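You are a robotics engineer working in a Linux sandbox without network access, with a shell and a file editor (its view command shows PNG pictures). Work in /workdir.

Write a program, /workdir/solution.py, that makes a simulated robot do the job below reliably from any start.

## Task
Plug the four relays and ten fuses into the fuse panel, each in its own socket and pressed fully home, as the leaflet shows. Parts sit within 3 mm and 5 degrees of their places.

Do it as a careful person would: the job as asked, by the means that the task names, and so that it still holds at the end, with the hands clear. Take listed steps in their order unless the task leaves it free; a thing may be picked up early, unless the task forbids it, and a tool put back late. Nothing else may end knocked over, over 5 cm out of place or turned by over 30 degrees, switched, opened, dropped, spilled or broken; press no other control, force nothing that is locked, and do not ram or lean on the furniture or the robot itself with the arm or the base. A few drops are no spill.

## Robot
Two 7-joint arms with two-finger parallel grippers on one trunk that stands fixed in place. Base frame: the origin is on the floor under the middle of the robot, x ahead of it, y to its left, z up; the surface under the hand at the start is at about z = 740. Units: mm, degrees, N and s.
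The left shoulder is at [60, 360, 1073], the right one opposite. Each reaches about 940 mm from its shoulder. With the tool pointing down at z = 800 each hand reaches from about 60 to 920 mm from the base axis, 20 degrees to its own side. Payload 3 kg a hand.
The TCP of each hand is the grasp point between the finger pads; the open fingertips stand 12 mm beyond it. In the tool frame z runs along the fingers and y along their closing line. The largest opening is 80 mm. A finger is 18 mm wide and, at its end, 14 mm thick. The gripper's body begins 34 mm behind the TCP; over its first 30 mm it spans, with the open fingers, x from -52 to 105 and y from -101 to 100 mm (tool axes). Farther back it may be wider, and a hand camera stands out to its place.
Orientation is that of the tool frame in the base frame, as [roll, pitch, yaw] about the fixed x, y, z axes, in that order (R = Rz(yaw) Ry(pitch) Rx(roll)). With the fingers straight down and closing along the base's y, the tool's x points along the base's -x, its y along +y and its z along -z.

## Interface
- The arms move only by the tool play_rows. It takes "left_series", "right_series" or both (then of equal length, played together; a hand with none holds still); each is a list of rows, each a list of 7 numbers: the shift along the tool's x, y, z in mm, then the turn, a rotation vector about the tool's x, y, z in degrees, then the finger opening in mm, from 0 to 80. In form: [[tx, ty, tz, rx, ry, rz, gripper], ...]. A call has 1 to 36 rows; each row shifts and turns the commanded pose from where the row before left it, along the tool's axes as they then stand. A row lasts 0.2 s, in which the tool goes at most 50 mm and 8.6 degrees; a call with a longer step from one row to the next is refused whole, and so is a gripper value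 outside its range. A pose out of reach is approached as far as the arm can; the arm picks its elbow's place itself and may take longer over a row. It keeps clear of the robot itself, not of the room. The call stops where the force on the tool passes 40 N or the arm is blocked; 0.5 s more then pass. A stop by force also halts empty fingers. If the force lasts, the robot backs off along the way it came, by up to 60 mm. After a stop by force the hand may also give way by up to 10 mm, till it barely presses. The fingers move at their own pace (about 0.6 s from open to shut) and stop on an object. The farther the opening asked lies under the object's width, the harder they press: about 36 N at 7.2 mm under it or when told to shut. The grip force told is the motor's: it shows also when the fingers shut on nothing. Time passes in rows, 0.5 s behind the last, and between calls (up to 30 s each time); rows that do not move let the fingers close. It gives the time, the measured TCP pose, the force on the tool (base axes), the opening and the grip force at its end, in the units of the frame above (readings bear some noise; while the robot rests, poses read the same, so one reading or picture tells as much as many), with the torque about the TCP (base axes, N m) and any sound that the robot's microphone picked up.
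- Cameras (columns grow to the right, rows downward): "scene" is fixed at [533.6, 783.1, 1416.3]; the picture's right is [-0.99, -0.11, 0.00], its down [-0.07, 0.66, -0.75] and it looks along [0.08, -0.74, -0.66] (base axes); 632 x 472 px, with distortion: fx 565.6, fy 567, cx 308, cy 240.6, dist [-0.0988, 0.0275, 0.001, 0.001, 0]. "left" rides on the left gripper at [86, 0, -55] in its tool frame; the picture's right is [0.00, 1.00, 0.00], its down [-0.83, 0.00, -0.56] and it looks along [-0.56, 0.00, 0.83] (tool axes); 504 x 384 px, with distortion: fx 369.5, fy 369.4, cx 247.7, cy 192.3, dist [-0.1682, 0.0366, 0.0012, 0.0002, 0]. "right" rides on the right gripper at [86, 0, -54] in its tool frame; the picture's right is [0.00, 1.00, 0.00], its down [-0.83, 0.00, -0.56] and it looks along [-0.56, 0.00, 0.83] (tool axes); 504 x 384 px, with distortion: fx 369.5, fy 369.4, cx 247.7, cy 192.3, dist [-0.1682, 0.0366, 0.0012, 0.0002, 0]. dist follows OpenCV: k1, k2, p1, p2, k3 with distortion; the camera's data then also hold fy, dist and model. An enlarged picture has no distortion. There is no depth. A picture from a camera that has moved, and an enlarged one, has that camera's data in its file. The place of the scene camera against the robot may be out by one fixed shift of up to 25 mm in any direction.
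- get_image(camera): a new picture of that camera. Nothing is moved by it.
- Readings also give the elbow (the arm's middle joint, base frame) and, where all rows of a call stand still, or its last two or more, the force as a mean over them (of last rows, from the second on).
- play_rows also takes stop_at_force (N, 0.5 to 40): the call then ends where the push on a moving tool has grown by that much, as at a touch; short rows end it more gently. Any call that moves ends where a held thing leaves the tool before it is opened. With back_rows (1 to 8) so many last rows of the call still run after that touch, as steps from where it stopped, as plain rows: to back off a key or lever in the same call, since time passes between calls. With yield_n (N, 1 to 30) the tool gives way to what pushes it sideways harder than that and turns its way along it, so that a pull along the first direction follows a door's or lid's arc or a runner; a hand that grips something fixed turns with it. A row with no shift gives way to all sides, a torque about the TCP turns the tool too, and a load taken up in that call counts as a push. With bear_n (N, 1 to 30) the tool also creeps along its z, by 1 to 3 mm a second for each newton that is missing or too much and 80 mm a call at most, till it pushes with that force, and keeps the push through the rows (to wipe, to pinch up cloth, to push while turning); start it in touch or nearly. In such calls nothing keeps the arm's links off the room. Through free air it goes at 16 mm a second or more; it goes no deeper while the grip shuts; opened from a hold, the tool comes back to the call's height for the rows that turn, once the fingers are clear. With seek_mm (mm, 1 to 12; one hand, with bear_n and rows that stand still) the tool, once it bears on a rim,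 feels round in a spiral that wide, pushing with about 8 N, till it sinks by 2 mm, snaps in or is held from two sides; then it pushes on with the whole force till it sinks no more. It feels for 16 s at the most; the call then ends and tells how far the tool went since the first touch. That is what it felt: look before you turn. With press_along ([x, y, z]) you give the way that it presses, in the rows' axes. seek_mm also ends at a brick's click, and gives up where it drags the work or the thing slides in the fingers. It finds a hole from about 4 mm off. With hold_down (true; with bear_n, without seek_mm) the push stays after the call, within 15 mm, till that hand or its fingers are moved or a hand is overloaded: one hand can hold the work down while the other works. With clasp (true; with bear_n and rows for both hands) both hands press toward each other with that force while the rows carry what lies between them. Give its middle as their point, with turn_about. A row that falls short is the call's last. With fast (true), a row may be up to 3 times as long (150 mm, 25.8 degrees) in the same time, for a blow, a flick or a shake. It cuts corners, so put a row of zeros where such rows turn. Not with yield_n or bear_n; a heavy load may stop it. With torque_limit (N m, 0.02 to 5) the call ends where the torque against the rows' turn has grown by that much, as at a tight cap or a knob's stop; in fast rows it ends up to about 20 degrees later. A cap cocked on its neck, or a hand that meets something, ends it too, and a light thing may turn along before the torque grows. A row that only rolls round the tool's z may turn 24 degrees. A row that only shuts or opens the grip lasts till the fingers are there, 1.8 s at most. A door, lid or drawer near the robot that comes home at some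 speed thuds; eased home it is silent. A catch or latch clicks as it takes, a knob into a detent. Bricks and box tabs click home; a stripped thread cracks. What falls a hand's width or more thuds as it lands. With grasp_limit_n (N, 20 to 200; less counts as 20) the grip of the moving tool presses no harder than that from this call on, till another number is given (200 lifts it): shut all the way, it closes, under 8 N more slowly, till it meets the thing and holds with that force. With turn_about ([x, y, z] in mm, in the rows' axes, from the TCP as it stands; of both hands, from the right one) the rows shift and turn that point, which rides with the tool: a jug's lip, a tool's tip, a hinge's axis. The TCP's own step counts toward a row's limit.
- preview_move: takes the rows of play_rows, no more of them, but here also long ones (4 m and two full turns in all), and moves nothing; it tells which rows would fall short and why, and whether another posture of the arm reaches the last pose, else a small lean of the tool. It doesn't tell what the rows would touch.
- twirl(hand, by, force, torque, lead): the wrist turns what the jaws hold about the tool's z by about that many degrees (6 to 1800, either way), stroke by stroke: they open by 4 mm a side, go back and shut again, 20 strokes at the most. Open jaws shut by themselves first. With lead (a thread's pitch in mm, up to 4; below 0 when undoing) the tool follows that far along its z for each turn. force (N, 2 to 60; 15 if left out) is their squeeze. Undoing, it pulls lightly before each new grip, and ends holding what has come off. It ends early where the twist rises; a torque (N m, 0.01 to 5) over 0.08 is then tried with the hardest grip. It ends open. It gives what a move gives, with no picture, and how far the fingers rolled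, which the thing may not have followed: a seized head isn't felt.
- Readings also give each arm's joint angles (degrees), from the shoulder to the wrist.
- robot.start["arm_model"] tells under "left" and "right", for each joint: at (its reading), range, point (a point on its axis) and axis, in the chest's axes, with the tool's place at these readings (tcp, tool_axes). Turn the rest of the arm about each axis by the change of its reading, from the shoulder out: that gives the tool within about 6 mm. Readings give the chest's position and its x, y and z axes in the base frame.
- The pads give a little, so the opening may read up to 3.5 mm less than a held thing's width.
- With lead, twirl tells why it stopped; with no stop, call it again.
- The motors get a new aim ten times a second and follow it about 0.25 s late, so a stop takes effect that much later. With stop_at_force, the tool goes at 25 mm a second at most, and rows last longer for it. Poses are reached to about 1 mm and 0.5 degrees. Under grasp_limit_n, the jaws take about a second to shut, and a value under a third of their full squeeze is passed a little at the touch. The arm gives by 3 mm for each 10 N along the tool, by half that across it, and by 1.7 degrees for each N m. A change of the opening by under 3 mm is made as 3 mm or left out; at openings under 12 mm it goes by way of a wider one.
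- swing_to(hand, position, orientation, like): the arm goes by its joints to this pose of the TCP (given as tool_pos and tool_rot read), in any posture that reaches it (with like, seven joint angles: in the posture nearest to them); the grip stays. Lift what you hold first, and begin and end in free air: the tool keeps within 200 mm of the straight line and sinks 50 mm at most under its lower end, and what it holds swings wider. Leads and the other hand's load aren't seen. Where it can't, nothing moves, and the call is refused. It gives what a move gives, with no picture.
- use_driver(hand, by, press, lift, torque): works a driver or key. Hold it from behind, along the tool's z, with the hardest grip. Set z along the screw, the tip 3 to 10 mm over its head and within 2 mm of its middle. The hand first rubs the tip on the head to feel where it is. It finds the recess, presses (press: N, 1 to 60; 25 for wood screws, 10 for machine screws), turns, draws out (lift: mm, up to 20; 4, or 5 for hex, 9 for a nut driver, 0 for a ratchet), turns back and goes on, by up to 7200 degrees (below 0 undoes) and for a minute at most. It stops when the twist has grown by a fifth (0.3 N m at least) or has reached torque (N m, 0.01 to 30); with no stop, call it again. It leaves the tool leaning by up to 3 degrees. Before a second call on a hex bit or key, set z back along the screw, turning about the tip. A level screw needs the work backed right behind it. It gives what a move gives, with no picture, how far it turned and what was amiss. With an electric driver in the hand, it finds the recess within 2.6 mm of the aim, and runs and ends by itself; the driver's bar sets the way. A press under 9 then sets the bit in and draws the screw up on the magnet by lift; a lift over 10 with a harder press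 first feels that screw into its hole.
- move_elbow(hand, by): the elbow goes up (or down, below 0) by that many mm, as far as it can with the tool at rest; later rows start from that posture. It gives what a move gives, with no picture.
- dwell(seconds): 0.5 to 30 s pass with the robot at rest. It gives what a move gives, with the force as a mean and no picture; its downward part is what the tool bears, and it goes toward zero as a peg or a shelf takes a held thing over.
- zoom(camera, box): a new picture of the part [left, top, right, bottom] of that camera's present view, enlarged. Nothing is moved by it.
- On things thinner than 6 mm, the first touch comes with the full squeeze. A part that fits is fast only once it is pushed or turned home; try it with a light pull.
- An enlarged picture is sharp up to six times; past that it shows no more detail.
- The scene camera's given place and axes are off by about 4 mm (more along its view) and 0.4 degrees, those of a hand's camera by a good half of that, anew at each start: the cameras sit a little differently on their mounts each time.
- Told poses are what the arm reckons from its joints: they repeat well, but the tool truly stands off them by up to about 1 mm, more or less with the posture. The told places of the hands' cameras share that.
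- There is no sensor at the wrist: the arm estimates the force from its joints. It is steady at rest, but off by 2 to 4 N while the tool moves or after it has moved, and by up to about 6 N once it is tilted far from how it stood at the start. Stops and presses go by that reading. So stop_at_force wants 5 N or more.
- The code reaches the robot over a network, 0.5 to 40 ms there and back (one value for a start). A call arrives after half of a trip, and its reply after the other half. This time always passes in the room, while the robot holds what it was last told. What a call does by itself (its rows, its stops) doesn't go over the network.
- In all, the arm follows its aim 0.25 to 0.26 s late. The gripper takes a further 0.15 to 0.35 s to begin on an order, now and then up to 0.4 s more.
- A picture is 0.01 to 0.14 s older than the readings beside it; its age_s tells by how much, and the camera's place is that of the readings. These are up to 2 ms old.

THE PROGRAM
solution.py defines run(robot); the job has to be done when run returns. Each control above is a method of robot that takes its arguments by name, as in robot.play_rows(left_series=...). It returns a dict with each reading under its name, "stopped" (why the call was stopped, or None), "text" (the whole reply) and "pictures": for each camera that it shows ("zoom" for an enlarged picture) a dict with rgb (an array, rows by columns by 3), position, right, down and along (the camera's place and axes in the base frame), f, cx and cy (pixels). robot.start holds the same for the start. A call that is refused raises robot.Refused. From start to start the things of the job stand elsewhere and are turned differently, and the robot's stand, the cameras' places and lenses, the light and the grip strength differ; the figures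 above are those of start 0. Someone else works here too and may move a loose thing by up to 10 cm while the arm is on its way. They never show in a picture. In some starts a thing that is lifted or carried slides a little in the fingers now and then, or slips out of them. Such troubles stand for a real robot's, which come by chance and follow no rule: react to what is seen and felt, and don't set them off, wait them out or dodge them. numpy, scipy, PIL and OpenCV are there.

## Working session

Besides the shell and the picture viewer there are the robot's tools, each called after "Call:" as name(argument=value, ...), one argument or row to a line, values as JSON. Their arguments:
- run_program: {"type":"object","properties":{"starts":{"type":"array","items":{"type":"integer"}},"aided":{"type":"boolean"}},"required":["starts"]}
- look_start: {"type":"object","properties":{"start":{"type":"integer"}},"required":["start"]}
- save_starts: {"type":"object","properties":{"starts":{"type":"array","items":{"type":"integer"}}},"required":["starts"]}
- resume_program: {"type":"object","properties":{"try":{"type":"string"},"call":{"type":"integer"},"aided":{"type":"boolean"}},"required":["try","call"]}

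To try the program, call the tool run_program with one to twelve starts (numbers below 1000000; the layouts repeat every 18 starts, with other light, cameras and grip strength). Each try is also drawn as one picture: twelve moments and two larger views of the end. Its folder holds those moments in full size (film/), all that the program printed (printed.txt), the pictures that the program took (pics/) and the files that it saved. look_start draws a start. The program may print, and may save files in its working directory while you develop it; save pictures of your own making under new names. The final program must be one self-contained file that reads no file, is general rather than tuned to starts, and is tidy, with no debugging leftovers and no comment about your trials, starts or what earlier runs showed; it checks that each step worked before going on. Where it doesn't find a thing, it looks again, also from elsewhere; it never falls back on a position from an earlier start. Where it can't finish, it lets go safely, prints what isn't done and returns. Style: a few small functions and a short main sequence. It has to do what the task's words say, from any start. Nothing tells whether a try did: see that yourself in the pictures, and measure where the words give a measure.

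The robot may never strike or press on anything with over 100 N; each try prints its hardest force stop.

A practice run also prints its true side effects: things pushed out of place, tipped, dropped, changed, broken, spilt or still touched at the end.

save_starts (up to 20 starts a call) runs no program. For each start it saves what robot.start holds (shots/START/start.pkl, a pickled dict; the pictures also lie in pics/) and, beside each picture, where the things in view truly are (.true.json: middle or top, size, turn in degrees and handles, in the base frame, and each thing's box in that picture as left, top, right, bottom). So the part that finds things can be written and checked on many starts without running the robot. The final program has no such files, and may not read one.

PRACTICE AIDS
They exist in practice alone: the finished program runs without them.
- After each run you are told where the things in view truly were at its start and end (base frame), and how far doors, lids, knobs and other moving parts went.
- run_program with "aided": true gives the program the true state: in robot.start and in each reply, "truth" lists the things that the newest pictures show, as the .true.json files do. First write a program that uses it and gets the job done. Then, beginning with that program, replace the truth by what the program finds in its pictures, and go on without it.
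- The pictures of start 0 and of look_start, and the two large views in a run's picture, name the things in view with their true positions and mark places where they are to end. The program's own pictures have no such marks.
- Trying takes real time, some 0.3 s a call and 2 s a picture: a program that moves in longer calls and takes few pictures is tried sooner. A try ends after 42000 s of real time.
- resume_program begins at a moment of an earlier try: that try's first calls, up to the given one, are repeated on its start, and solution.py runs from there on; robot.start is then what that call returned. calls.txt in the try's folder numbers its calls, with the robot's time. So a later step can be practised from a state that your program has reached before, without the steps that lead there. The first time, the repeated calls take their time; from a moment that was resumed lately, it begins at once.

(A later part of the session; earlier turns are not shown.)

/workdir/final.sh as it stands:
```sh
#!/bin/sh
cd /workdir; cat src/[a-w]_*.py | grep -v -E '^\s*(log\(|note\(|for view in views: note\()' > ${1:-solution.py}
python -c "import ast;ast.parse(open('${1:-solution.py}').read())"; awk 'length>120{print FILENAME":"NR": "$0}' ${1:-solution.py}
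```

Call:
run_program(
  starts=[3022,3023,3015,5005,5006,5007,5008,5009],
)

```text
start 3022: the program ran to its end; ended at 1546 s after 889 calls; force stops 0; side effects: none; picture: runs/034_start3022/film.png
truly, at the start (base frame, mm): black relay middle [448.0, 57.0, 754.0], turned 150.0 degrees; green relay middle [466.0, 122.0, 754.0], turned 154.0 degrees; grey relay middle [710.0, 84.0, 754.0], turned -10.0 degrees; yellow relay middle [601.0, 389.0, 754.0], turned 41.0 degrees; orange maxi fuse middle [694.0, -194.0, 744.0], turned -94.0 degrees; green maxi fuse middle [729.0, -125.0, 744.0], turned 178.0 degrees; red maxi fuse middle [529.0, -135.0, 750.0], turned -76.0 degrees; yellow blade fuse middle [651.0, -141.0, 749.0], turned -80.0 degrees; red blade fuse middle [805.0, -281.0, 743.0], turned -11.0 degrees; green blade fuse middle [557.0, -423.0, 743.0], turned -85.0 degrees; brown blade fuse middle [399.0, -111.0, 743.0], turned 138.0 degrees; blue blade fuse middle [724.0, -358.0, 743.0], turned 163.0 degrees; purple blade fuse middle [617.0, -180.0, 743.0], turned 134.0 degrees; fuse holder middle [585.0, -275.0, 749.0], turned -90.0 degrees; relay holder middle [585.0, 255.0, 749.0], turned -90.0 degrees
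truly, at the end (base frame, mm): black relay middle [619.0, 77.0, 798.0], turned -90.0 degrees; green relay middle [619.0, 26.0, 798.0], turned -90.0 degrees; grey relay middle [619.0, -27.0, 798.0], turned -90.0 degrees; yellow relay middle [619.0, -78.0, 798.0], turned -90.0 degrees; blue maxi fuse middle [561.0, 92.0, 796.0], turned 90.0 degrees; orange maxi fuse middle [561.0, 66.0, 795.0], turned -90.0 degrees; green maxi fuse middle [561.0, 40.0, 795.0], turned -90.0 degrees; red maxi fuse middle [561.0, 14.0, 796.0], turned -90.0 degrees; yellow blade fuse middle [561.0, -18.0, 794.0], turned -90.0 degrees; red blade fuse middle [561.0, -35.0, 793.0], turned -90.0 degrees; green blade fuse middle [561.0, -51.0, 793.0], turned -90.0 degrees; brown blade fuse middle [561.0, -68.0, 793.0], turned -90.0 degrees; blue blade fuse middle [561.0, -84.0, 793.0], turned -90.0 degrees; purple blade fuse middle [561.0, -101.0, 793.0], turned -90.0 degrees; fuse holder middle [585.0, -275.0, 749.0], turned -90.0 degrees; relay holder middle [585.0, 255.0, 749.0], turned -90.0 degrees
black relay: stopped (left hand): the held thing left the tool; the commanded pose is now the measured one; trying again
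black relay: it is not well between the fingers; trying again
All relays and fuses are home.

start 3023: the program ran to its end; ended at 1282 s after 846 calls; force stops 0; side effects: none; picture: runs/034_start3023/film.png
truly, at the start (base frame, mm): black relay middle [836.0, 336.0, 754.0], turned -68.0 degrees; green relay middle [589.0, 319.0, 754.0], turned 46.0 degrees; grey relay middle [476.0, 266.0, 754.0], turned 105.0 degrees; yellow relay middle [553.0, 116.0, 754.0], turned -91.0 degrees; blue maxi fuse middle [547.0, 6.0, 744.0], turned 120.0 degrees; orange maxi fuse middle [846.0, -119.0, 744.0], turned 56.0 degrees; green maxi fuse middle [780.0, -255.0, 744.0], turned -2.0 degrees; red maxi fuse middle [820.0, -49.0, 744.0], turned -79.0 degrees; yellow blade fuse middle [574.0, -165.0, 743.0], turned 123.0 degrees; red blade fuse middle [775.0, -141.0, 743.0], turned -168.0 degrees; green blade fuse middle [791.0, -96.0, 743.0], turned -71.0 degrees; brown blade fuse middle [817.0, 246.0, 743.0], turned 139.0 degrees; blue blade fuse middle [725.0, -326.0, 743.0], turned 43.0 degrees; purple blade fuse middle [653.0, 13.0, 749.0], turned -103.0 degrees; relay holder middle [685.0, 405.0, 749.0], turned -90.0 degrees; fuse holder middle [685.0, -125.0, 749.0], turned -90.0 degrees
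truly, at the end (base frame, mm): black relay middle [719.0, 228.0, 797.0], turned -90.0 degrees; green relay middle [719.0, 176.0, 797.0], turned -90.0 degrees; grey relay middle [719.0, 124.0, 798.0], turned -90.0 degrees; yellow relay middle [719.0, 72.0, 797.0], turned -90.0 degrees; blue maxi fuse middle [661.0, 242.0, 795.0], turned 90.0 degrees; orange maxi fuse middle [661.0, 216.0, 795.0], turned -90.0 degrees; green maxi fuse middle [661.0, 190.0, 795.0], turned -90.0 degrees; red maxi fuse middle [661.0, 164.0, 795.0], turned -90.0 degrees; yellow blade fuse middle [661.0, 132.0, 793.0], turned -90.0 degrees; red blade fuse middle [661.0, 115.0, 793.0], turned -90.0 degrees; green blade fuse middle [661.0, 99.0, 793.0], turned -90.0 degrees; brown blade fuse middle [661.0, 82.0, 793.0], turned -90.0 degrees; blue blade fuse middle [661.0, 66.0, 793.0], turned -90.0 degrees; purple blade fuse middle [661.0, 49.0, 793.0], turned -90.0 degrees; relay holder middle [685.0, 405.0, 749.0], turned -90.0 degrees
All relays and fuses are home.

start 3015: the program ran to its end; ended at 1433 s after 946 calls; force stops 0; side effects: none; picture: runs/034_start3015/film.png
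truly, at the start (base frame, mm): black relay middle [573.0, 477.0, 754.0], turned -5.0 degrees; green relay middle [705.0, 231.0, 754.0], turned -37.0 degrees; grey relay middle [428.0, 223.0, 754.0], turned 56.0 degrees; yellow relay middle [701.0, 406.0, 754.0], turned 24.0 degrees; blue maxi fuse middle [512.0, -322.0, 744.0], turned -14.0 degrees; orange maxi fuse middle [697.0, -218.0, 744.0], turned 48.0 degrees; green maxi fuse middle [417.0, -132.0, 744.0], turned 94.0 degrees; red maxi fuse middle [671.0, 155.0, 749.0], turned 0.0 degrees; yellow blade fuse middle [416.0, -43.0, 743.0], turned -13.0 degrees; red blade fuse middle [571.0, -37.0, 749.0], turned -49.0 degrees; green blade fuse middle [452.0, 110.0, 743.0], turned 48.0 degrees; brown blade fuse middle [409.0, 113.0, 743.0], turned 94.0 degrees; blue blade fuse middle [544.0, -68.0, 743.0], turned -96.0 degrees; purple blade fuse middle [635.0, -74.0, 743.0], turned 109.0 degrees; relay holder middle [585.0, 355.0, 749.0], turned -90.0 degrees; fuse holder middle [585.0, -175.0, 749.0], turned -90.0 degrees
truly, at the end (base frame, mm): black relay middle [619.0, 178.0, 798.0], turned -90.0 degrees; green relay middle [619.0, 126.0, 798.0], turned -90.0 degrees; grey relay middle [619.0, 74.0, 798.0], turned -90.0 degrees; yellow relay middle [619.0, 22.0, 798.0], turned -90.0 degrees; blue maxi fuse middle [561.0, 192.0, 795.0], turned -90.0 degrees; orange maxi fuse middle [561.0, 166.0, 795.0], turned -90.0 degrees; green maxi fuse middle [561.0, 140.0, 795.0], turned -90.0 degrees; red maxi fuse middle [561.0, 114.0, 795.0], turned -90.0 degrees; yellow blade fuse middle [561.0, 82.0, 794.0], turned -90.0 degrees; red blade fuse middle [561.0, 65.0, 793.0], turned -90.0 degrees; green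 blade fuse middle [561.0, 49.0, 793.0], turned -90.0 degrees; brown blade fuse middle [561.0, 32.0, 794.0], turned -90.0 degrees; blue blade fuse middle [561.0, 16.0, 794.0], turned -90.0 degrees; purple blade fuse middle [561.0, -1.0, 793.0], turned 90.0 degrees; relay holder middle [585.0, 355.0, 749.0], turned -90.0 degrees
grey relay: it is not well between the fingers; trying again
blue blade fuse: its pins do not meet the panel; trying again
All relays and fuses are home.

start 5005: the program ran to its end; ended at 1375 s after 886 calls; force stops 0; side effects: none; picture: runs/034_start5005/film.png
truly, at the start (base frame, mm): black relay middle [916.0, 283.0, 754.0], turned -68.0 degrees; green relay middle [519.0, 340.0, 754.0], turned 81.0 degrees; grey relay middle [518.0, 167.0, 754.0], turned 163.0 degrees; yellow relay middle [526.0, 224.0, 754.0], turned -73.0 degrees; blue maxi fuse middle [784.0, -281.0, 744.0], turned -110.0 degrees; orange maxi fuse middle [500.0, 16.0, 744.0], turned -128.0 degrees; green maxi fuse middle [833.0, -404.0, 744.0], turned 12.0 degrees; red maxi fuse middle [626.0, -171.0, 744.0], turned -113.0 degrees; yellow blade fuse middle [670.0, -398.0, 743.0], turned 22.0 degrees; red blade fuse middle [786.0, -224.0, 743.0], turned -137.0 degrees; green blade fuse middle [765.0, -162.0, 743.0], turned 129.0 degrees; brown blade fuse middle [537.0, -227.0, 743.0], turned 174.0 degrees; blue blade fuse middle [596.0, -226.0, 743.0], turned -35.0 degrees; purple blade fuse middle [533.0, -136.0, 743.0], turned -83.0 degrees; relay holder middle [685.0, 255.0, 749.0], turned -90.0 degrees; fuse holder middle [685.0, -275.0, 749.0], turned -90.0 degrees
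truly, at the end (base frame, mm): black relay middle [719.0, 77.0, 798.0], turned -90.0 degrees; green relay middle [719.0, 26.0, 797.0], turned -90.0 degrees; grey relay middle [719.0, -26.0, 798.0], turned -90.0 degrees; yellow relay middle [719.0, -79.0, 798.0], turned -90.0 degrees; blue maxi fuse middle [661.0, 92.0, 795.0], turned -90.0 degrees; orange maxi fuse middle [661.0, 66.0, 795.0], turned -90.0 degrees; green maxi fuse middle [661.0, 40.0, 795.0], turned -90.0 degrees; red maxi fuse middle [661.0, 14.0, 795.0], turned -90.0 degrees; yellow blade fuse middle [661.0, -18.0, 794.0], turned -90.0 degrees; red blade fuse middle [661.0, -35.0, 793.0], turned -90.0 degrees; green blade fuse middle [661.0, -51.0, 793.0], turned -90.0 degrees; brown blade fuse middle [661.0, -68.0, 793.0], turned -90.0 degrees; blue blade fuse middle [661.0, -84.0, 793.0], turned -90.0 degrees; purple blade fuse middle [661.0, -101.0, 793.0], turned -90.0 degrees
black relay: it is not well between the fingers; trying again
purple blade fuse: it is not where it was; trying again
All relays and fuses are home.

start 5006: the program ran to its end; ended at 1351 s after 839 calls; force stops 0; side effects: none; picture: runs/034_start5006/film.png
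truly, at the start (base frame, mm): black relay middle [708.0, 122.0, 754.0], turned -118.0 degrees; green relay middle [542.0, 109.0, 757.0], turned 90.0 degrees; grey relay middle [692.0, 60.0, 754.0], turned 133.0 degrees; yellow relay middle [612.0, 117.0, 754.0], turned 93.0 degrees; blue maxi fuse middle [396.0, -299.0, 744.0], turned 135.0 degrees; orange maxi fuse middle [692.0, -302.0, 744.0], turned -69.0 degrees; green maxi fuse middle [787.0, -266.0, 744.0], turned -54.0 degrees; red maxi fuse middle [725.0, -241.0, 744.0], turned 21.0 degrees; yellow blade fuse middle [467.0, -91.0, 743.0], turned 111.0 degrees; red blade fuse middle [333.0, -358.0, 743.0], turned -107.0 degrees; green blade fuse middle [625.0, -416.0, 743.0], turned 115.0 degrees; brown blade fuse middle [442.0, -178.0, 743.0], turned -115.0 degrees; blue blade fuse middle [729.0, -427.0, 743.0], turned -36.0 degrees; purple blade fuse middle [556.0, -206.0, 743.0], turned 154.0 degrees; fuse holder middle [585.0, -325.0, 749.0], turned -90.0 degrees; relay holder middle [585.0, 205.0, 749.0], turned -90.0 degrees
truly, at the end (base frame, mm): black relay middle [619.0, 28.0, 798.0], turned -90.0 degrees; green relay middle [619.0, -24.0, 797.0], turned -90.0 degrees; grey relay middle [619.0, -76.0, 798.0], turned -90.0 degrees; yellow relay middle [619.0, -128.0, 798.0], turned -90.0 degrees; blue maxi fuse middle [561.0, 42.0, 796.0], turned -90.0 degrees; orange maxi fuse middle [561.0, 16.0, 795.0], turned -90.0 degrees; green maxi fuse middle [561.0, -10.0, 795.0], turned -90.0 degrees; red maxi fuse middle [561.0, -36.0, 795.0], turned -90.0 degrees; yellow blade fuse middle [561.0, -68.0, 793.0], turned 90.0 degrees; red blade fuse middle [561.0, -85.0, 793.0], turned -90.0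 degrees; green blade fuse middle [561.0, -101.0, 794.0], turned -90.0 degrees; brown blade fuse middle [561.0, -118.0, 793.0], turned -90.0 degrees; blue blade fuse middle [561.0, -134.0, 793.0], turned -90.0 degrees; purple blade fuse middle [561.0, -151.0, 794.0], turned -90.0 degrees; fuse holder middle [585.0, -325.0, 749.0], turned -90.0 degrees; relay holder middle [585.0, 205.0, 749.0], turned -90.0 degrees
green relay: it is not where it was; trying again
All relays and fuses are home.

start 5007: the program ran to its end; ended at 1337 s after 834 calls; force stops 0; side effects: none; picture: runs/034_start5007/film.png
truly, at the start (base frame, mm): black relay middle [771.0, -80.0, 759.0], turned 0.0 degrees; green relay middle [548.0, 291.0, 754.0], turned -1.0 degrees; grey relay middle [613.0, 157.0, 758.0], turned 66.0 degrees; yellow relay middle [843.0, 212.0, 754.0], turned -10.0 degrees; blue maxi fuse middle [684.0, -141.0, 750.0], turned -101.0 degrees; orange maxi fuse middle [712.0, -453.0, 744.0], turned -84.0 degrees; green maxi fuse middle [881.0, -364.0, 744.0], turned -100.0 degrees; red maxi fuse middle [510.0, -61.0, 744.0], turned 1.0 degrees; yellow blade fuse middle [609.0, -76.0, 749.0], turned 163.0 degrees; red blade fuse middle [799.0, -326.0, 743.0], turned -165.0 degrees; green blade fuse middle [521.0, -135.0, 743.0], turned 85.0 degrees; brown blade fuse middle [493.0, -180.0, 743.0], turned -84.0 degrees; blue blade fuse middle [538.0, 5.0, 743.0], turned 176.0 degrees; purple blade fuse middle [515.0, -283.0, 743.0], turned 110.0 degrees; fuse holder middle [685.0, -275.0, 749.0], turned -90.0 degrees; relay holder middle [685.0, 255.0, 749.0], turned -90.0 degrees
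truly, at the end (base frame, mm): black relay middle [719.0, 78.0, 798.0], turned -90.0 degrees; green relay middle [719.0, 26.0, 797.0], turned -90.0 degrees; grey relay middle [719.0, -26.0, 798.0], turned -90.0 degrees; yellow relay middle [719.0, -78.0, 797.0], turned -90.0 degrees; blue maxi fuse middle [661.0, 92.0, 796.0], turned -90.0 degrees; orange maxi fuse middle [661.0, 66.0, 795.0], turned -90.0 degrees; green maxi fuse middle [661.0, 40.0, 796.0], turned -90.0 degrees; red maxi fuse middle [661.0, 14.0, 795.0], turned -90.0 degrees; yellow blade fuse middle [661.0, -18.0, 793.0], turned 90.0 degrees; red blade fuse middle [661.0, -35.0, 794.0], turned -90.0 degrees; green blade fuse middle [661.0, -51.0, 793.0], turned -90.0 degrees; brown blade fuse middle [661.0, -68.0, 794.0], turned -90.0 degrees; blue blade fuse middle [661.0, -84.0, 793.0], turned -90.0 degrees; purple blade fuse middle [661.0, -101.0, 793.0], turned -90.0 degrees
All relays and fuses are home.

start 5008: the program ran to its end; ended at 1579 s after 917 calls; force stops 0; side effects: none; picture: runs/034_start5008/film.png
truly, at the start (base frame, mm): black relay middle [630.0, 205.0, 758.0], turned 90.0 degrees; green relay middle [779.0, 105.0, 757.0], turned 0.0 degrees; grey relay middle [774.0, 265.0, 754.0], turned -11.0 degrees; yellow relay middle [895.0, 253.0, 754.0], turned 150.0 degrees; blue maxi fuse middle [486.0, -215.0, 744.0], turned 49.0 degrees; orange maxi fuse middle [520.0, -115.0, 744.0], turned 162.0 degrees; green maxi fuse middle [765.0, -279.0, 744.0], turned -3.0 degrees; red maxi fuse middle [822.0, -166.0, 744.0], turned -73.0 degrees; yellow blade fuse middle [848.0, -324.0, 743.0], turned -124.0 degrees; red blade fuse middle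 [510.0, -56.0, 743.0], turned 73.0 degrees; green blade fuse middle [569.0, -57.0, 743.0], turned -129.0 degrees; brown blade fuse middle [803.0, -112.0, 743.0], turned -68.0 degrees; purple blade fuse middle [601.0, 97.0, 747.0], turned 180.0 degrees; fuse holder middle [685.0, -225.0, 749.0], turned -90.0 degrees; relay holder middle [685.0, 305.0, 749.0], turned -90.0 degrees
truly, at the end (base frame, mm): black relay middle [719.0, 128.0, 797.0], turned -90.0 degrees; green relay middle [719.0, 75.0, 797.0], turned -90.0 degrees; grey relay middle [719.0, 24.0, 797.0], turned -90.0 degrees; yellow relay middle [719.0, -29.0, 798.0], turned -90.0 degrees; blue maxi fuse middle [661.0, 142.0, 795.0], turned -90.0 degrees; orange maxi fuse middle [661.0, 116.0, 795.0], turned -90.0 degrees; green maxi fuse middle [661.0, 90.0, 795.0], turned -90.0 degrees; red maxi fuse middle [661.0, 64.0, 795.0], turned -90.0 degrees; yellow blade fuse middle [661.0, 32.0, 793.0], turned -90.0 degrees; red blade fuse middle [661.0, 15.0, 793.0], turned -90.0 degrees; green blade fuse middle [661.0, -1.0, 793.0], turned -90.0 degrees; brown blade fuse middle [661.0, -18.0, 793.0], turned -90.0 degrees; blue blade fuse middle [661.0, -34.0, 793.0], turned -90.0 degrees; purple blade fuse middle [661.0, -51.0, 793.0], turned -90.0 degrees; relay holder middle [685.0, 305.0, 749.0], turned -90.0 degrees
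black relay: it is not where it was; trying again
green relay: stopped (left hand): the held thing left the tool; the commanded pose is now the measured one; trying again
yellow relay: it is not well between the fingers; trying again
All relays and fuses are home.

start 5009: the program ran to its end; ended at 1416 s after 912 calls; force stops 0; side effects: none; picture: runs/034_start5009/film.png
truly, at the start (base frame, mm): black relay middle [540.0, 339.0, 754.0], turned -101.0 degrees; green relay middle [453.0, 151.0, 754.0], turned -96.0 degrees; grey relay middle [819.0, 367.0, 754.0], turned -147.0 degrees; yellow relay middle [542.0, 200.0, 754.0], turned 46.0 degrees; blue maxi fuse middle [793.0, 65.0, 744.0], turned -3.0 degrees; orange maxi fuse middle [676.0, -168.0, 744.0], turned 22.0 degrees; green maxi fuse middle [784.0, -88.0, 744.0], turned -2.0 degrees; red maxi fuse middle [878.0, -394.0, 744.0], turned -41.0 degrees; yellow blade fuse middle [745.0, -148.0, 748.0], turned -90.0 degrees; red blade fuse middle [838.0, -286.0, 743.0], turned -19.0 degrees; green blade fuse middle [849.0, -211.0, 743.0], turned -72.0 degrees; brown blade fuse middle [526.0, -27.0, 743.0], turned 82.0 degrees; blue blade fuse middle [670.0, -432.0, 743.0], turned -143.0 degrees; purple blade fuse middle [596.0, -21.0, 746.0], turned -179.0 degrees; relay holder middle [685.0, 255.0, 749.0], turned -90.0 degrees; fuse holder middle [685.0, -275.0, 749.0], turned -90.0 degrees
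truly, at the end (base frame, mm): black relay middle [719.0, 78.0, 798.0], turned -90.0 degrees; green relay middle [719.0, 26.0, 798.0], turned -90.0 degrees; grey relay middle [719.0, -26.0, 798.0], turned -90.0 degrees; yellow relay middle [719.0, -78.0, 797.0], turned -90.0 degrees; blue maxi fuse middle [661.0, 92.0, 795.0], turned 90.0 degrees; orange maxi fuse middle [661.0, 66.0, 796.0], turned -90.0 degrees; green maxi fuse middle [661.0, 40.0, 795.0], turned -90.0 degrees; red maxi fuse middle [661.0, 14.0, 796.0], turned -90.0 degrees; yellow blade fuse middle [661.0, -18.0, 793.0], turned -90.0 degrees; red blade fuse middle [661.0, -35.0, 793.0], turned -90.0 degrees; green blade fuse middle [661.0, -51.0, 793.0], turned -90.0 degrees; brown blade fuse middle [661.0, -68.0, 793.0], turned -90.0 degrees; blue blade fuse middle [661.0, -84.0, 793.0], turned -90.0 degrees; purple blade fuse middle [661.0, -101.0, 794.0], turned -90.0 degrees
yellow blade fuse: stopped (right hand): the held thing left the tool; the commanded pose is now the measured one; trying again
All relays and fuses are home.
```

```bash
cd /workdir; cp tmp/final_v3.py solution.py; grep -H -E "TROUBLE|LOST|CRASH|STOPPED|UNHOME|furniture|drag |limit|REFUSED|ATTEMPT| cast | white " runs/034*/log.txt | cut -c1-230
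```

```text
runs/034_start3015/log.txt:33 cast [-0.04 -0.04] False [0. 0. 0. 0. 0.]
runs/034_start3015/log.txt:67 cast [-0.08 -0.06] False [0. 0. 0. 0. 0.]
runs/034_start3015/log.txt:94 white 0.9 [0.86 0.8  0.8  0.86]
runs/034_start3015/log.txt:94 furniture [846.62  34.5    1.  ] [584.13 354.85   0.  ] [ 584.13 -175.15    0.  ]
runs/034_start3015/log.txt:464 TROUBLE grey relay it is not well between the fingers 
runs/034_start3015/log.txt:1245 TROUBLE blue blade fuse its pins do not meet the panel 
runs/034_start3022/log.txt:36 cast [0.06 0.05] False [0. 0. 0. 0. 0.]
runs/034_start3022/log.txt:70 cast [-0.06 -0.02] False [0. 0. 0. 0. 0.]
runs/034_start3022/log.txt:99 white 0.94 [0.84 0.78 0.78 0.84]
runs/034_start3022/log.txt:99 furniture [878.97  21.72  -5.  ] [584.83 253.96   0.  ] [ 582.83 -274.04    0.  ]
runs/034_start3022/log.txt:326 STOPPED left stopped (left hand): the held thing left the tool; the commanded pose is now the measured one [ 28.9  20.9  11.2 127.4  -6.8  32.2 -47.8] [  32.26   32.96    9.16  107.97   -7.8    39.66
runs/034_start3022/log.txt:326 TROUBLE black relay stopped (left hand): the held thing left the tool; the commanded pose is now the measured one 
runs/034_start3022/log.txt:527 TROUBLE black relay it is not well between the fingers 
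runs/034_start3022/log.txt:1460 drag purple blade fuse right 0 [ 613.14 -171.22  758.4   -88.41  153.13    8.03] [80.  0.  0.] True [0.76 0.32 0.7 ]
runs/034_start3023/log.txt:36 cast [-0.1  -0.05] False [0. 0. 0. 0. 0.]
runs/034_start3023/log.txt:72 cast [ 0.   -0.01] False [0. 0. 0. 0. 0.]
runs/034_start3023/log.txt:104 white 0.93 [0.9  0.81 0.81 0.9 ]
runs/034_start3023/log.txt:104 furniture [1008.67  169.25    7.  ] [ 682.87 -126.26    0.  ] [684.87 405.74   0.  ]
runs/034_start3023/log.txt:462 REFUSED left [ 62.   21.  -41.3 147.2  40.3  21.7  89.4] [-16.66 -17.81  35.19 159.7   17.48  36.48 108.02] [ 478.    259.7   804.1   142.58 -109.6    -0.19] [ 418.39  260.07  924.32  142.69 -109.42 
runs/034_start3023/log.txt:820 REFUSED right [  19.1   38.4    6.3   91.6  -16.3   31.6 -154. ] [ 46.2   46.35 -13.52  88.22  40.81  40.74  97.91] [ 751.8   -50.4   919.4  -174.97  -15.15  -30.7 ] [ 646.61   85.27  839.7  -116.82 
runs/034_start5005/log.txt:36 cast [-0.01 -0.01] False [0. 0. 0. 0. 0.]
runs/034_start5005/log.txt:72 cast [-0.03 -0.07] False [0. 0. 0. 0. 0.]
runs/034_start5005/log.txt:104 white 0.92 [0.81 0.76 0.76 0.81]
runs/034_start5005/log.txt:104 furniture [946.6   -1.33  -8.  ] [685.01 255.82   0.  ] [ 685.01 -276.18    0.  ]
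runs/034_start5005/log.txt:325 drag black relay left 0 [909.49 287.37 776.79 116.4  116.4   20.53] [-80.   0.   0.] True [ 0.31 -0.07  6.11]
runs/034_start5005/log.txt:356 TROUBLE black relay it is not well between the fingers 
runs/034_start5005/log.txt:1273 TROUBLE purple blade fuse it is not where it was 
runs/034_start5006/log.txt:35 cast [-0.08 -0.04] False [0. 0. 0. 0. 0.]
runs/034_start5006/log.txt:69 cast [-0.06 -0.03] False [0. 0. 0. 0. 0.]
runs/034_start5006/log.txt:97 white 0.93 [0.87 0.8  0.8  0.87]
runs/034_start5006/log.txt:97 furniture [886.58  30.32 -13.  ] [584.5  205.58   0.  ] [ 582.5  -326.42    0.  ]
runs/034_start5006/log.txt:391 TROUBLE green relay it is not where it was 
runs/034_start5007/log.txt:36 cast [-0.   -0.06] False [0. 0. 0. 0. 0.]
runs/034_start5007/log.txt:71 cast [-0.04 -0.06] False [0. 0. 0. 0. 0.]
runs/034_start5007/log.txt:100 white 0.92 [0.9  0.82 0.82 0.9 ]
runs/034_start5007/log.txt:100 furniture [932.66 -48.49   6.  ] [ 682.67 -274.37    0.  ] [684.67 255.63   0.  ]
runs/034_start5007/log.txt:587 REFUSED right [ -8.4 -28.   -0.4 140.   -0.4  67.9  -8.7] [  49.39   35.54   -9.72  126.07 -134.66   62.48   -9.29] [ 454.9  -423.   1117.1    -0.16  179.9    -0.31] [ 595.19  -56.23  826.18 -137.85 
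runs/034_start5007/log.txt:792 drag green maxi fuse right 80 [ 835.38 -357.64  760.82 -127.28  127.28    0.  ] [-69.28 -40.     0.  ] True [ 0.92 -0.66  0.58]
runs/034_start5008/log.txt:36 cast [0.01 0.02] False [0. 0. 0. 0. 0.]
runs/034_start5008/log.txt:71 cast [-0.02 -0.02] True [0.61 0.64 0.67 0.38 0.25]
runs/034_start5008/log.txt:115 white 0.9 [0.83 0.77 0.77 0.83]
runs/034_start5008/log.txt:115 furniture [962.19 -47.45   3.  ] [ 683.82 -224.4     0.  ] [683.82 303.6    0.  ]
runs/034_start5008/log.txt:338 TROUBLE black relay it is not where it was 
runs/034_start5008/log.txt:506 STOPPED left stopped (left hand): the held thing left the tool; the commanded pose is now the measured one [ 31.6  37.5   0.9 101.2 -12.7  32.5  42.6] [ 31.49  37.18   1.23 101.66 -12.69  32.4   42.2
runs/034_start5008/log.txt:506 TROUBLE green relay stopped (left hand): the held thing left the tool; the commanded pose is now the measured one 
runs/034_start5008/log.txt:745 TROUBLE yellow relay it is not well between the fingers 
runs/034_start5008/log.txt:1353 drag blue blade fuse right 0 [762.04 -39.42 762.68   0.   180.     0.  ] [ -0. -80.   0.] True [-0.04  0.42  0.52]
runs/034_start5008/log.txt:1455 drag purple blade fuse left 80 [587.71  49.06 764.2   23.49 178.46  -0.  ] [-77.27  20.71   0.  ] True [ 0.59 -0.16 -1.4 ]
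runs/034_start5009/log.txt:36 cast [-0.01 -0.  ] False [0. 0. 0. 0. 0.]
runs/034_start5009/log.txt:73 cast [-0.05 -0.04] False [0. 0. 0. 0. 0.]
runs/034_start5009/log.txt:103 white 0.92 [0.87 0.78 0.78 0.87]
runs/034_start5009/log.txt:103 furniture [1009.39   22.37   -1.  ] [684.9  256.02   0.  ] [ 682.9  -273.98    0.  ]
runs/034_start5009/log.txt:895 STOPPED right stopped (right hand): the held thing left the tool; the commanded pose is now the measured one [ 26.4  29.8  -0.7 109.3 -16.8  35.  -70.9] [ 30.84  40.5    0.79  92.97 -19.19  57.58 -46
runs/034_start5009/log.txt:895 TROUBLE yellow blade fuse stopped (right hand): the held thing left the tool; the commanded pose is now the measured one 
```

View /workdir/runs/034_start3022/film.png

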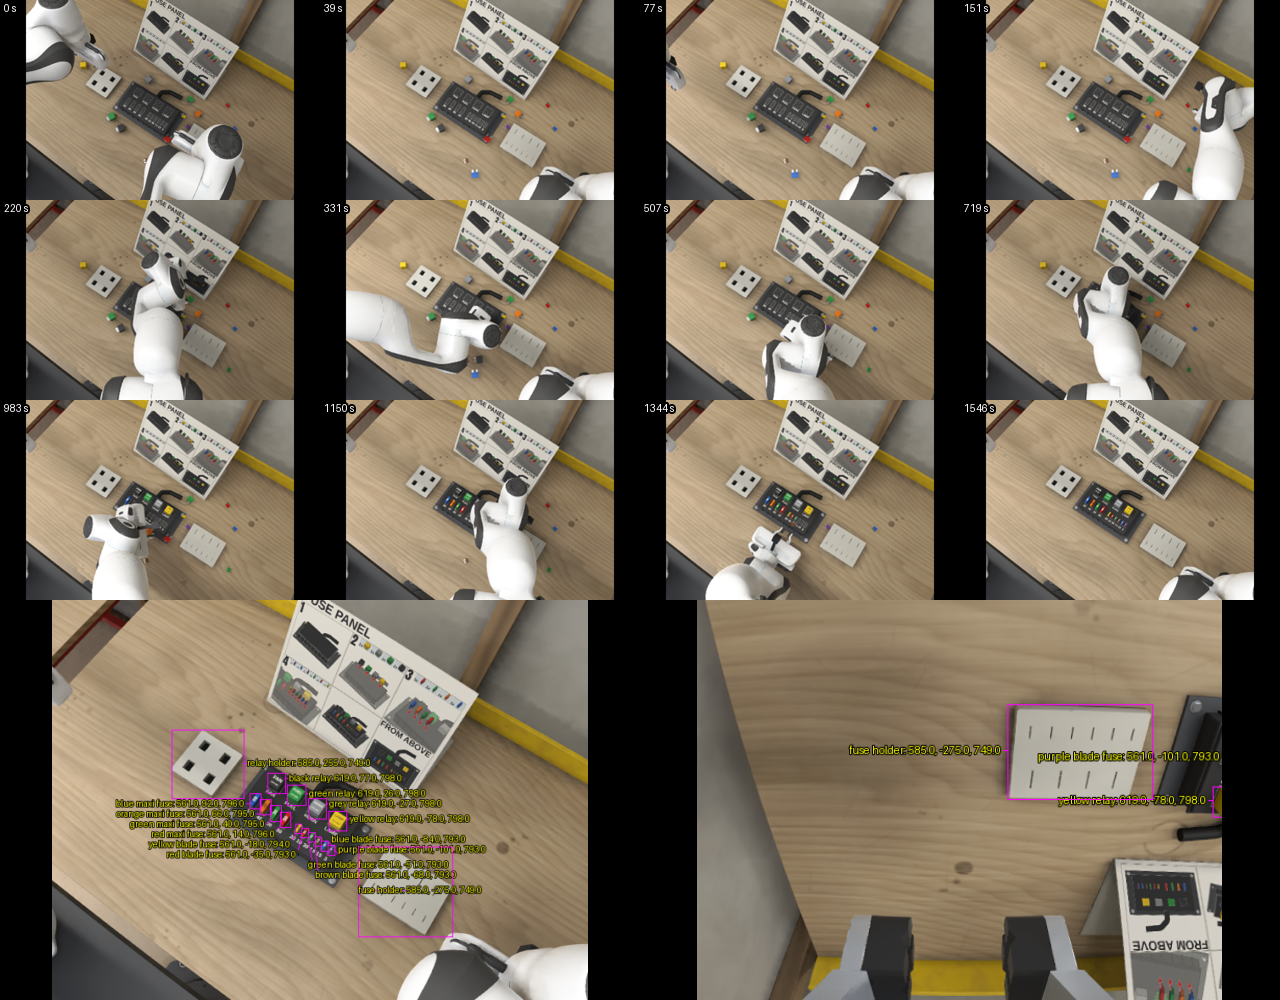

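```bash
cd /workdir && grep -v "   bear" runs/034_start3015/log.txt | awk '$1>=1195 && $1<=1345' | cut -c1-200; echo; grep -v "   bear" runs/034_start5005/log.txt | awk '$1>=290 && $1<=400' | cut -c1-200
```

```text
1198     stop: stopped in row 5 (right hand): the force on the tool changed by as much as was asked; the  [-0.7  0.3 -1. ]
1198  put True [ 0.34 -0.02 -0.25] 17.9
1201 pick blue blade fuse right lean 80.0 w 18.9 4.5 [524.98  43.07 801.68]
1208   moved [-0.49 -0.07  0.01] 0.31 1.43 0.94
1208     note 96
1213     stop: stopped in row 4 (right hand): the force on the tool changed by as much as was asked; the  [-1.9 -0.6  1.1]
1213  touch True True [-0.09  0.05 -0.8 ] -0.0
1214  shut 18.2 [-5.13  0.   17.93]
1225     stop: stopped in row 6 (right hand): the force on the tool changed by as much as was asked; the  [-1.1  0.  -0.1]
1225  ref [0.61 0.15 0.11] [-1.1  0.  -0.1]
1225  sight [0.87 1.03 0.11] part [ 0.01  0.63  0.02 -0.15 -0.07 -0.02] 0.76 0.88
1225     note 97
1231  probe (0.4, 0) [-0.44 -0.33] depth 1.94 [-1.   2.4 12.6]
1237  push [-0.27  2.56 -1.48 -0.47  0.4  -0.09] [-3.  -4.4 21. ] False 18.2
1245 TROUBLE blue blade fuse its pins do not meet the panel 
1246  recover 18.2 [559.68  11.11 803.84]
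1256     stop: stopped in row 20 (right hand): the force on the tool changed by as much as was asked; the [-0.1 -0.9 -1.9]
1270 inspect ['blue blade fuse'] -> blue blade fuse [394.17  99.16 743.37] [-0.  1. -0.] 1.65 0.94 0.99 -0.23 [5.57 0.07 3.29] 0.0
1270     note 98
1270     note 99
1270 pick blue blade fuse left lean 0.0 w 18.9 4.5 [392.67  99.16 752.78]
1277   moved [-0.45 -0.33  0.01] 0.08 1.75 0.99
1277     note 100
1282     stop: stopped in row 4 (left hand): the force on the tool changed by as much as was asked; the c [ 0.4 -0.1 -0.1]
1282  touch True True [ 0.58  0.08 -0.39] -0.0
1283  shut 17.9 [-5.25 -0.    9.68]
1293     stop: stopped in row 5 (left hand): the force on the tool changed by as much as was asked; the c [0.  0.8 0.5]
1293  put True [ 0.68 -0.33 -0.45] 17.9
1299 pick blue blade fuse right lean 80.0 w 18.9 4.5 [525.33  42.76 801.68]
1303   moved [1.   1.48 0.01] 0.08 1.41 0.94
1303     note 101
1308     stop: stopped in row 4 (right hand): the force on the tool changed by as much as was asked; the  [-2.   0.5  0.6]
1308  touch True True [ 0.07  0.28 -1.1 ] 0.0
1309  shut 18.2 [-4.94  0.   17.78]
1321     stop: stopped in row 6 (right hand): the force on the tool changed by as much as was asked; the  [-1.7 -0.3 -0.6]
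1321  ref [ 0.06  0.55 -0.12] [-1.7 -0.3 -0.6]
1321  sight [0.66 1.14 0.31] part [-0.02  0.66  0.44  0.88  0.15  0.07] 0.67 0.85
1321     note 102
1328  probe (0.4, 0) [0.1 0.7] depth 2.69 [-0.8 -0.8 12.1]
1332  push [ 0.07  1.07 -0.74 -0.32  0.59 -0.01] [-0.9 -2.  20.5] False 18.2
1340     stop: stopped in row 8 (right hand): the force on the tool changed by as much as was asked; the  [-1.8 -0.6 -0.5]

299 inspect ['green relay'] -> green relay [518.73 334.4  753.24] [-0.   -1.   -0.02] 2.06 0.92 0.9 -0.31 [-4.36 -4.59 14.13] 0.0
299     note 36
299     note 37
325     stop: stopped in row 4 (left hand): the force on the tool changed by as much as was asked; the c [-1.5  0.1  1.3]
325 drag black relay left 0 [909.49 287.37 776.79 116.4  116.4   20.53] [-80.   0.   0.] True [ 0.31 -0.07  6.11]
332  dragged [-79.19   0.53   5.61] [1.4 1.6 4.6] None
339 inspect ['black relay'] -> black relay [835.55 287.96 752.77] [ 0.   -1.   -0.01] 1.94 0.96 0.97 -0.64 [ 0.2   0.06 13.66] 0.0
339     note 38
339     note 39
339 pick black relay left lean 0.0 w 27.9 4.5 [834.22 290.65 757.56]
349   moved [-0.13  0.97 -0.1 ] 0.13 1.86 1.0
349     note 40
353  touch False False [ 0.02 -0.52  0.24] 0.24
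354  shut 28.0 [-15.33   0.     4.37]
356     stop: stopped in row 4 (left hand): the held thing left the tool; the commanded pose is now the  [-1.5 -0.3  0.7]
356   width 0.0 27.9
356 TROUBLE black relay it is not well between the fingers 
356  recover 0.0 [840.11 278.06 797.66]
363 inspect ['black relay'] -> black relay [837.42 288.14 752.98] [-0.01 -1.    0.02] 1.82 0.95 0.97 -0.65 [ 2.85 -1.07 13.88] 0.0
363     note 41
363     note 42
363 pick black relay left lean 0.0 w 27.9 4.5 [838.65 285.41 757.56]
373   moved [-0.51  1.18 -0.1 ] -0.22 1.85 1.0
373     note 43
377  touch False False [-0.13 -0.39 -0.46] -0.46
378  shut 28.0 [-9.15 -0.    4.04]
387     stop: stopped in row 5 (left hand): the force on the tool changed by as much as was asked; the c [0.1 0.5 1.8]
387  put True [ 0.44 -0.37  0.37] 28.0
391  roll [1.04 0.51 0.62 0.74]
391     note 44
397 pick black relay right lean 80.0 w 27.9 4.5 [639.36 -55.35 805.01]
```

```bash
cd /workdir && ./final.sh && cmp solution.py tmp/final_v3.py && wc -l solution.py && sed -n 1,175p solution.py; grep -n -E "open\(|log\(\"|note\(|traceback|pickle|start [0-9]|truth" solution.py
```

```text
1717 solution.py
"""Plug the four relays and ten fuses into the fuse panel, in the order of the leaflet.

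The hands' cameras find the panel by its print, and each part by its colour and outline. A part that lies on its side
is laid at the panel's front edge and taken again from behind, so that its pins point away from the hand. The pins are
set down on the panel, looked at, felt into their slots and pushed till they snap home. After any trouble the hand is
emptied and the part is sought afresh. Lengths are in mm, angles in degrees, forces in N; poses are 4 x 4 matrices.
"""
import copy
import itertools
from collections import namedtuple
from contextlib import suppress

import cv2
import numpy as np
from numpy.linalg import inv, norm
from scipy.ndimage import gaussian_filter1d
from scipy.optimize import least_squares
from scipy.spatial.transform import Rotation


class Trouble(Exception):
    """A step did not work; the caller recovers and tries again."""


class Lost(Trouble):
    """A part is nowhere to be seen, or no hand gets at it."""


# A picture or a plan that leaves nothing to compute with counts as trouble too.
MISHAPS = (Trouble, ValueError, LookupError, cv2.error)


# ---------------------------------------------------------------- poses and boxes

UP = np.array([0.0, 0.0, 1.0])


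def shift(x=0.0, y=0.0, z=0.0):
    pose = np.eye(4)
    pose[:3, 3] = x, y, z
    return pose


def turn(x=0.0, y=0.0, z=0.0):
    """A pose from a rotation vector in degrees."""
    pose = np.eye(4)
    pose[:3, :3] = Rotation.from_rotvec([x, y, z], degrees=True).as_matrix()
    return pose


def twist(six):
    """A pose from a shift and a rotation vector."""
    return shift(*six[:3]) @ turn(*six[3:6])


def untwist(pose):
    """A pose's shift and rotation vector."""
    return np.r_[pose[:3, 3], Rotation.from_matrix(pose[:3, :3]).as_rotvec(degrees=True)]


def apply(pose, points):
    return np.asarray(points, float) @ pose[:3, :3].T + pose[:3, 3]


def moved(poses, by):
    poses = poses.copy()
    poses[..., :3, 3] += by
    return poses


def unit(vectors):
    return vectors / (norm(vectors, axis=-1, keepdims=True) + 1e-9)


def hand_pose(position, yaw, lean):
    """Fingers down and camera toward the robot, then leant (camera up) and turned."""
    return shift(*position) @ turn(z=yaw) @ turn(y=lean + 180)


Box = namedtuple("Box", "pose half")


def box(x, y, z):
    """A box from its three (low, high) ranges."""
    low, high = np.array([x, y, z], float).T
    return Box(shift(*(low + high) / 2), (high - low) / 2)


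def placed(pose, boxes):
    return [Box(pose @ b.pose, b.half) for b in boxes]


def gap(points, boxes):
    """The signed distance of each point from the nearest box."""
    least = np.full(points.shape[:-1], 1e3)
    for b in boxes:
        out = np.abs((points - b.pose[:3, 3]) @ b.pose[:3, :3]) - b.half
        least = np.minimum(least, norm(np.maximum(out, 0), axis=-1) + np.minimum(out.max(-1), 0))
    return least


def near(boxes, point, reach):
    return [b for b in boxes if gap(point, [b]) < reach]


def hidden(points, eye, boxes):
    """Which points have a box between them and the eye."""
    found = np.zeros((points - eye).shape[:-1], bool)
    for b in boxes:
        start = (points - b.pose[:3, 3]) @ b.pose[:3, :3]
        way = (eye - points) @ b.pose[:3, :3] + 1e-9
        one, two = (-b.half - start) / way, (b.half - start) / way
        enter, leave = np.minimum(one, two).max(-1), np.maximum(one, two).min(-1)
        found |= (enter < leave) & (leave > 0) & (enter < 1)
    return found


class Chain:
    """The kinematics of one arm, for many postures at once."""

    EASY, LEEWAY = np.array([0, 0, 0, 100, 0, 70, 0]), np.array([150, 120, 90, 200, 120, 400, 600])

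    def __init__(self, start, hand):
        model, chest = start["arm_model"][hand], np.array(start["chest position"])
        self.at, self.axes = np.array(model["at"]), unit(np.array(model["axis"]))
        self.low, self.high = np.array(model["range"]).T
        self.points = np.array(model["point"]) + chest
        self.tool = shift(*(np.array(model["tcp"]) + chest))
        self.tool[:3, :3] = Rotation.from_matrix(np.array(model["tool_axes"]).T).as_matrix()
        self.crosses = np.cross(np.eye(3), self.axes[:, None])

    def forward(self, joints):
        """The joints' points and axes, and the tool's pose."""
        angles = np.radians(joints - self.at)[..., None, None]
        turns = np.eye(3) + np.sin(angles) * self.crosses + (1 - np.cos(angles)) * (self.crosses @ self.crosses)
        steps = np.tile(np.eye(4), (len(joints), 7, 1, 1))
        steps[..., :3, :3] = turns
        steps[..., :3, 3] = self.points - (turns @ self.points[..., None])[..., 0]
        for k in range(1, 7):
            steps[:, k] = steps[:, k - 1] @ steps[:, k]
        points = (steps[..., :3, :3] @ self.points[..., None])[..., 0] + steps[..., :3, 3]
        return points, (steps[..., :3, :3] @ self.axes[..., None])[..., 0], steps[:, 6] @ self.tool

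    def strain(self, joints):
        """Per joint: a cost that rises near its limits, and the slope of that cost."""
        pinch = np.exp(-np.stack([joints - self.low, self.high - joints]) / 12)
        off = (joints - self.EASY) / self.LEEWAY
        return 4 * pinch.sum(0) + off ** 2, (pinch[1] - pinch[0]) / 3 + 2 * off / self.LEEWAY

    def solve(self, goals, seeds, rounds=45):
        """Postures that put the tool at the goals, and their cost (inf where there is none)."""
        joints = np.array(seeds, float)
        for left in range(rounds, -1, -1):
            points, axes, tools = self.forward(joints)
            askew = Rotation.from_matrix(goals[:, :3, :3] @ tools[:, :3, :3].transpose(0, 2, 1)).as_rotvec()
            error = np.hstack([(goals[:, :3, 3] - tools[:, :3, 3]) / 300, askew])
            if left == 0:
                break
            rates = np.concatenate([np.cross(axes, tools[:, None, :3, 3] - points) / 300, axes], 2)
            back = rates @ inv(rates.transpose(0, 2, 1) @ rates + 1e-3 * np.eye(6))
            ease = -np.clip(10 * self.strain(joints)[1], -0.3, 0.3) * (left > 6)
            step = ease + (back @ (error - (ease[:, None] @ rates)[:, 0])[..., None])[..., 0]
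            step /= np.maximum(1, np.abs(step).max(1, keepdims=True) / 0.5)
            joints = np.clip(joints + np.degrees(step), self.low + 3, self.high - 3)
        return joints, np.where(norm(error, axis=1) < 2e-3, self.strain(joints)[0].sum(1), np.inf)


# ---------------------------------------------------------------- the things of the job
# Panel frame: origin in the middle of its top, x toward the relay row, z up.
# Part frame: origin under the body, x across the pins, z from the pins to the head,
# so that a part which is home has the pose of its socket.

TABLE_LEVEL = 740.0
PANEL_HEIGHT = 50.0
PANEL_EDGE = -60.0
```

```bash
cd /workdir && grep -v "   bear" runs/034_start3015/log.txt | awk '$1>=1328 && $1<=1362' | cut -c1-200; diff tmp/final_v2.py solution.py; python -m py_compile solution.py && echo compiled
```

```text
1328  probe (0.4, 0) [0.1 0.7] depth 2.69 [-0.8 -0.8 12.1]
1332  push [ 0.07  1.07 -0.74 -0.32  0.59 -0.01] [-0.9 -2.  20.5] False 18.2
1340     stop: stopped in row 8 (right hand): the force on the tool changed by as much as was asked; the  [-1.8 -0.6 -0.5]
1346  press 0.84 [-1.4  0.1 16.7] snap
1349     note 103
1349 RESULT blue blade fuse True
1349 pick purple blade fuse right lean 0.0 w 18.9 4.5 [633.36 -69.43 752.78]
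1354   moved [ 0.59 -0.36 -0.01] -0.14 1.48 0.97
1354     note 104
1358  touch True False [ 0.45 -0.02 -0.57] 2.42
1360  shut 17.9 [7.48 0.   9.56]
181a182
> LEAFLET_ZONE = [Box(shift(140, 0, -PANEL_HEIGHT) @ LEAFLET[0].pose, np.array([4.0, 400, 150]))]
624c625
< def locate(part, views, foot, floor, blockers):
---
> def fit_about(part, views, foot, floor, blockers):
638,639c639,640
<         leaning = np.abs(pose[2, :3]).max() < 0.999
<         return np.mean([clues.scores(pose, play).max() for clues in fine]) - 0.06 * leaning, share, pose
---
>         doubt = 0.06 * (np.abs(pose[2, :3]).max() < 0.999) + 0.1 * max(floor - 3 - lowest(shape, pose), 0)
>         return np.mean([clues.scores(pose, play).max() for clues in fine]) - doubt, share, pose
653a655,666
> def locate(part, views, foot, floor, blockers):
>     """The best fit of a part near the point foot; where a fit ends far from there, the search follows it."""
>     fits = []
>     for _ in range(3):
>         fits.append(fit_about(part, views, foot, floor, blockers))
>         way = (apply(fits[-1][2], part.shape.middle) - foot) * [1, 1, 0]
>         if norm(way) < 0.6 * part.shape.radius:
>             break
>         foot = foot + way
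>     return max(fits, key=lambda found: found[0])
> 
> 
1202c1215
<     """The pose on a grid of a white patch, given as a box, that has no other white within a border box."""
---
>     """The score and pose on a grid of a white patch, given as a box, that has no other white within a border box."""
1208,1212c1221,1233
<     yaws = np.arange(-turn_limit, turn_limit + 1)
<     score, pose = best_places((white - 0.7) * (count > 0), grid, pattern, yaws, 1)[0]
<     if score < 0.35:
<         raise Trouble("the leaflet or a holder is not seen")
<     return pose
---
>     return best_places((white - 0.7) * (count > 0), grid, pattern, np.arange(-turn_limit, turn_limit + 1), 1)[0]
> 
> 
> def find_holders(views, panel, holders, boxes):
>     """Seek the empty holders in this order, clear of the boxes: their scores, and the boxes with theirs added."""
>     scores = []
>     for holder in holders:
>         patch, border = (Box(np.eye(4), holder.half + more) for more in (0, 12))
>         taken = [Box(b.pose, b.half + 8) for b in boxes]
>         score, top = white_patch(views, table_grid(panel, 18), patch, border, 45, taken)
>         scores.append(score)
>         boxes = boxes + placed(top @ shift(z=-18), [Box(holder.pose, holder.half + [2.5, 2.5, 0])])
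>     return scores, boxes
1216c1237
<     """The boxes of the leaflet, found by the white margin along its foot, and of the two empty holders."""
---
>     """The boxes of the leaflet, found by the white margin along its foot, and of the two holders."""
1218,1223c1239,1244
<     foot = white_patch(views, table_grid(panel, 0), margin, border, 30, placed(panel, HOUSING))
<     boxes = placed(foot @ shift(-2), LEAFLET)
<     for holder in HOLDERS:
<         patch, border = (Box(np.eye(4), holder.half + more) for more in (0, 12))
<         top = white_patch(views, table_grid(panel, 18), patch, border, 45, [Box(b.pose, b.half + 8) for b in boxes])
<         boxes += placed(top @ shift(z=-18), [Box(holder.pose, holder.half + [2.5, 2.5, 0])])
---
>     score, foot = white_patch(views, table_grid(panel, 0), margin, border, 30, placed(panel, HOUSING))
>     leaflet = placed(foot @ shift(-2), LEAFLET)
>     tries = [find_holders(views, panel, order, leaflet) for order in itertools.permutations(HOLDERS)]
>     scores, boxes = max(tries, key=lambda found: sum(found[0]))
>     if min(score, *scores) < 0.35:
>         raise Trouble("the leaflet or a holder is not seen")
1342,1343c1363
<             screen = Box(shift(140, 0, -PANEL_HEIGHT) @ LEAFLET[0].pose, np.array([4.0, 400, 150]))
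<             bench.place(panel, placed(panel, [screen]))
---
>             bench.place(panel, placed(panel, LEAFLET_ZONE))
1372c1392,1393
<     arm.lens, bench.panel = calibrate(views, panel, fingers, arm.lens)
---
>     arm.lens, panel = calibrate(views, panel, fingers, arm.lens)
>     bench.place(panel, placed(panel, LEAFLET_ZONE))
1578a1600,1601
>     if arm.pose[2, 3] > tool[2, 3] + 8:
>         raise Trouble("the fingers met something")
compiled
```

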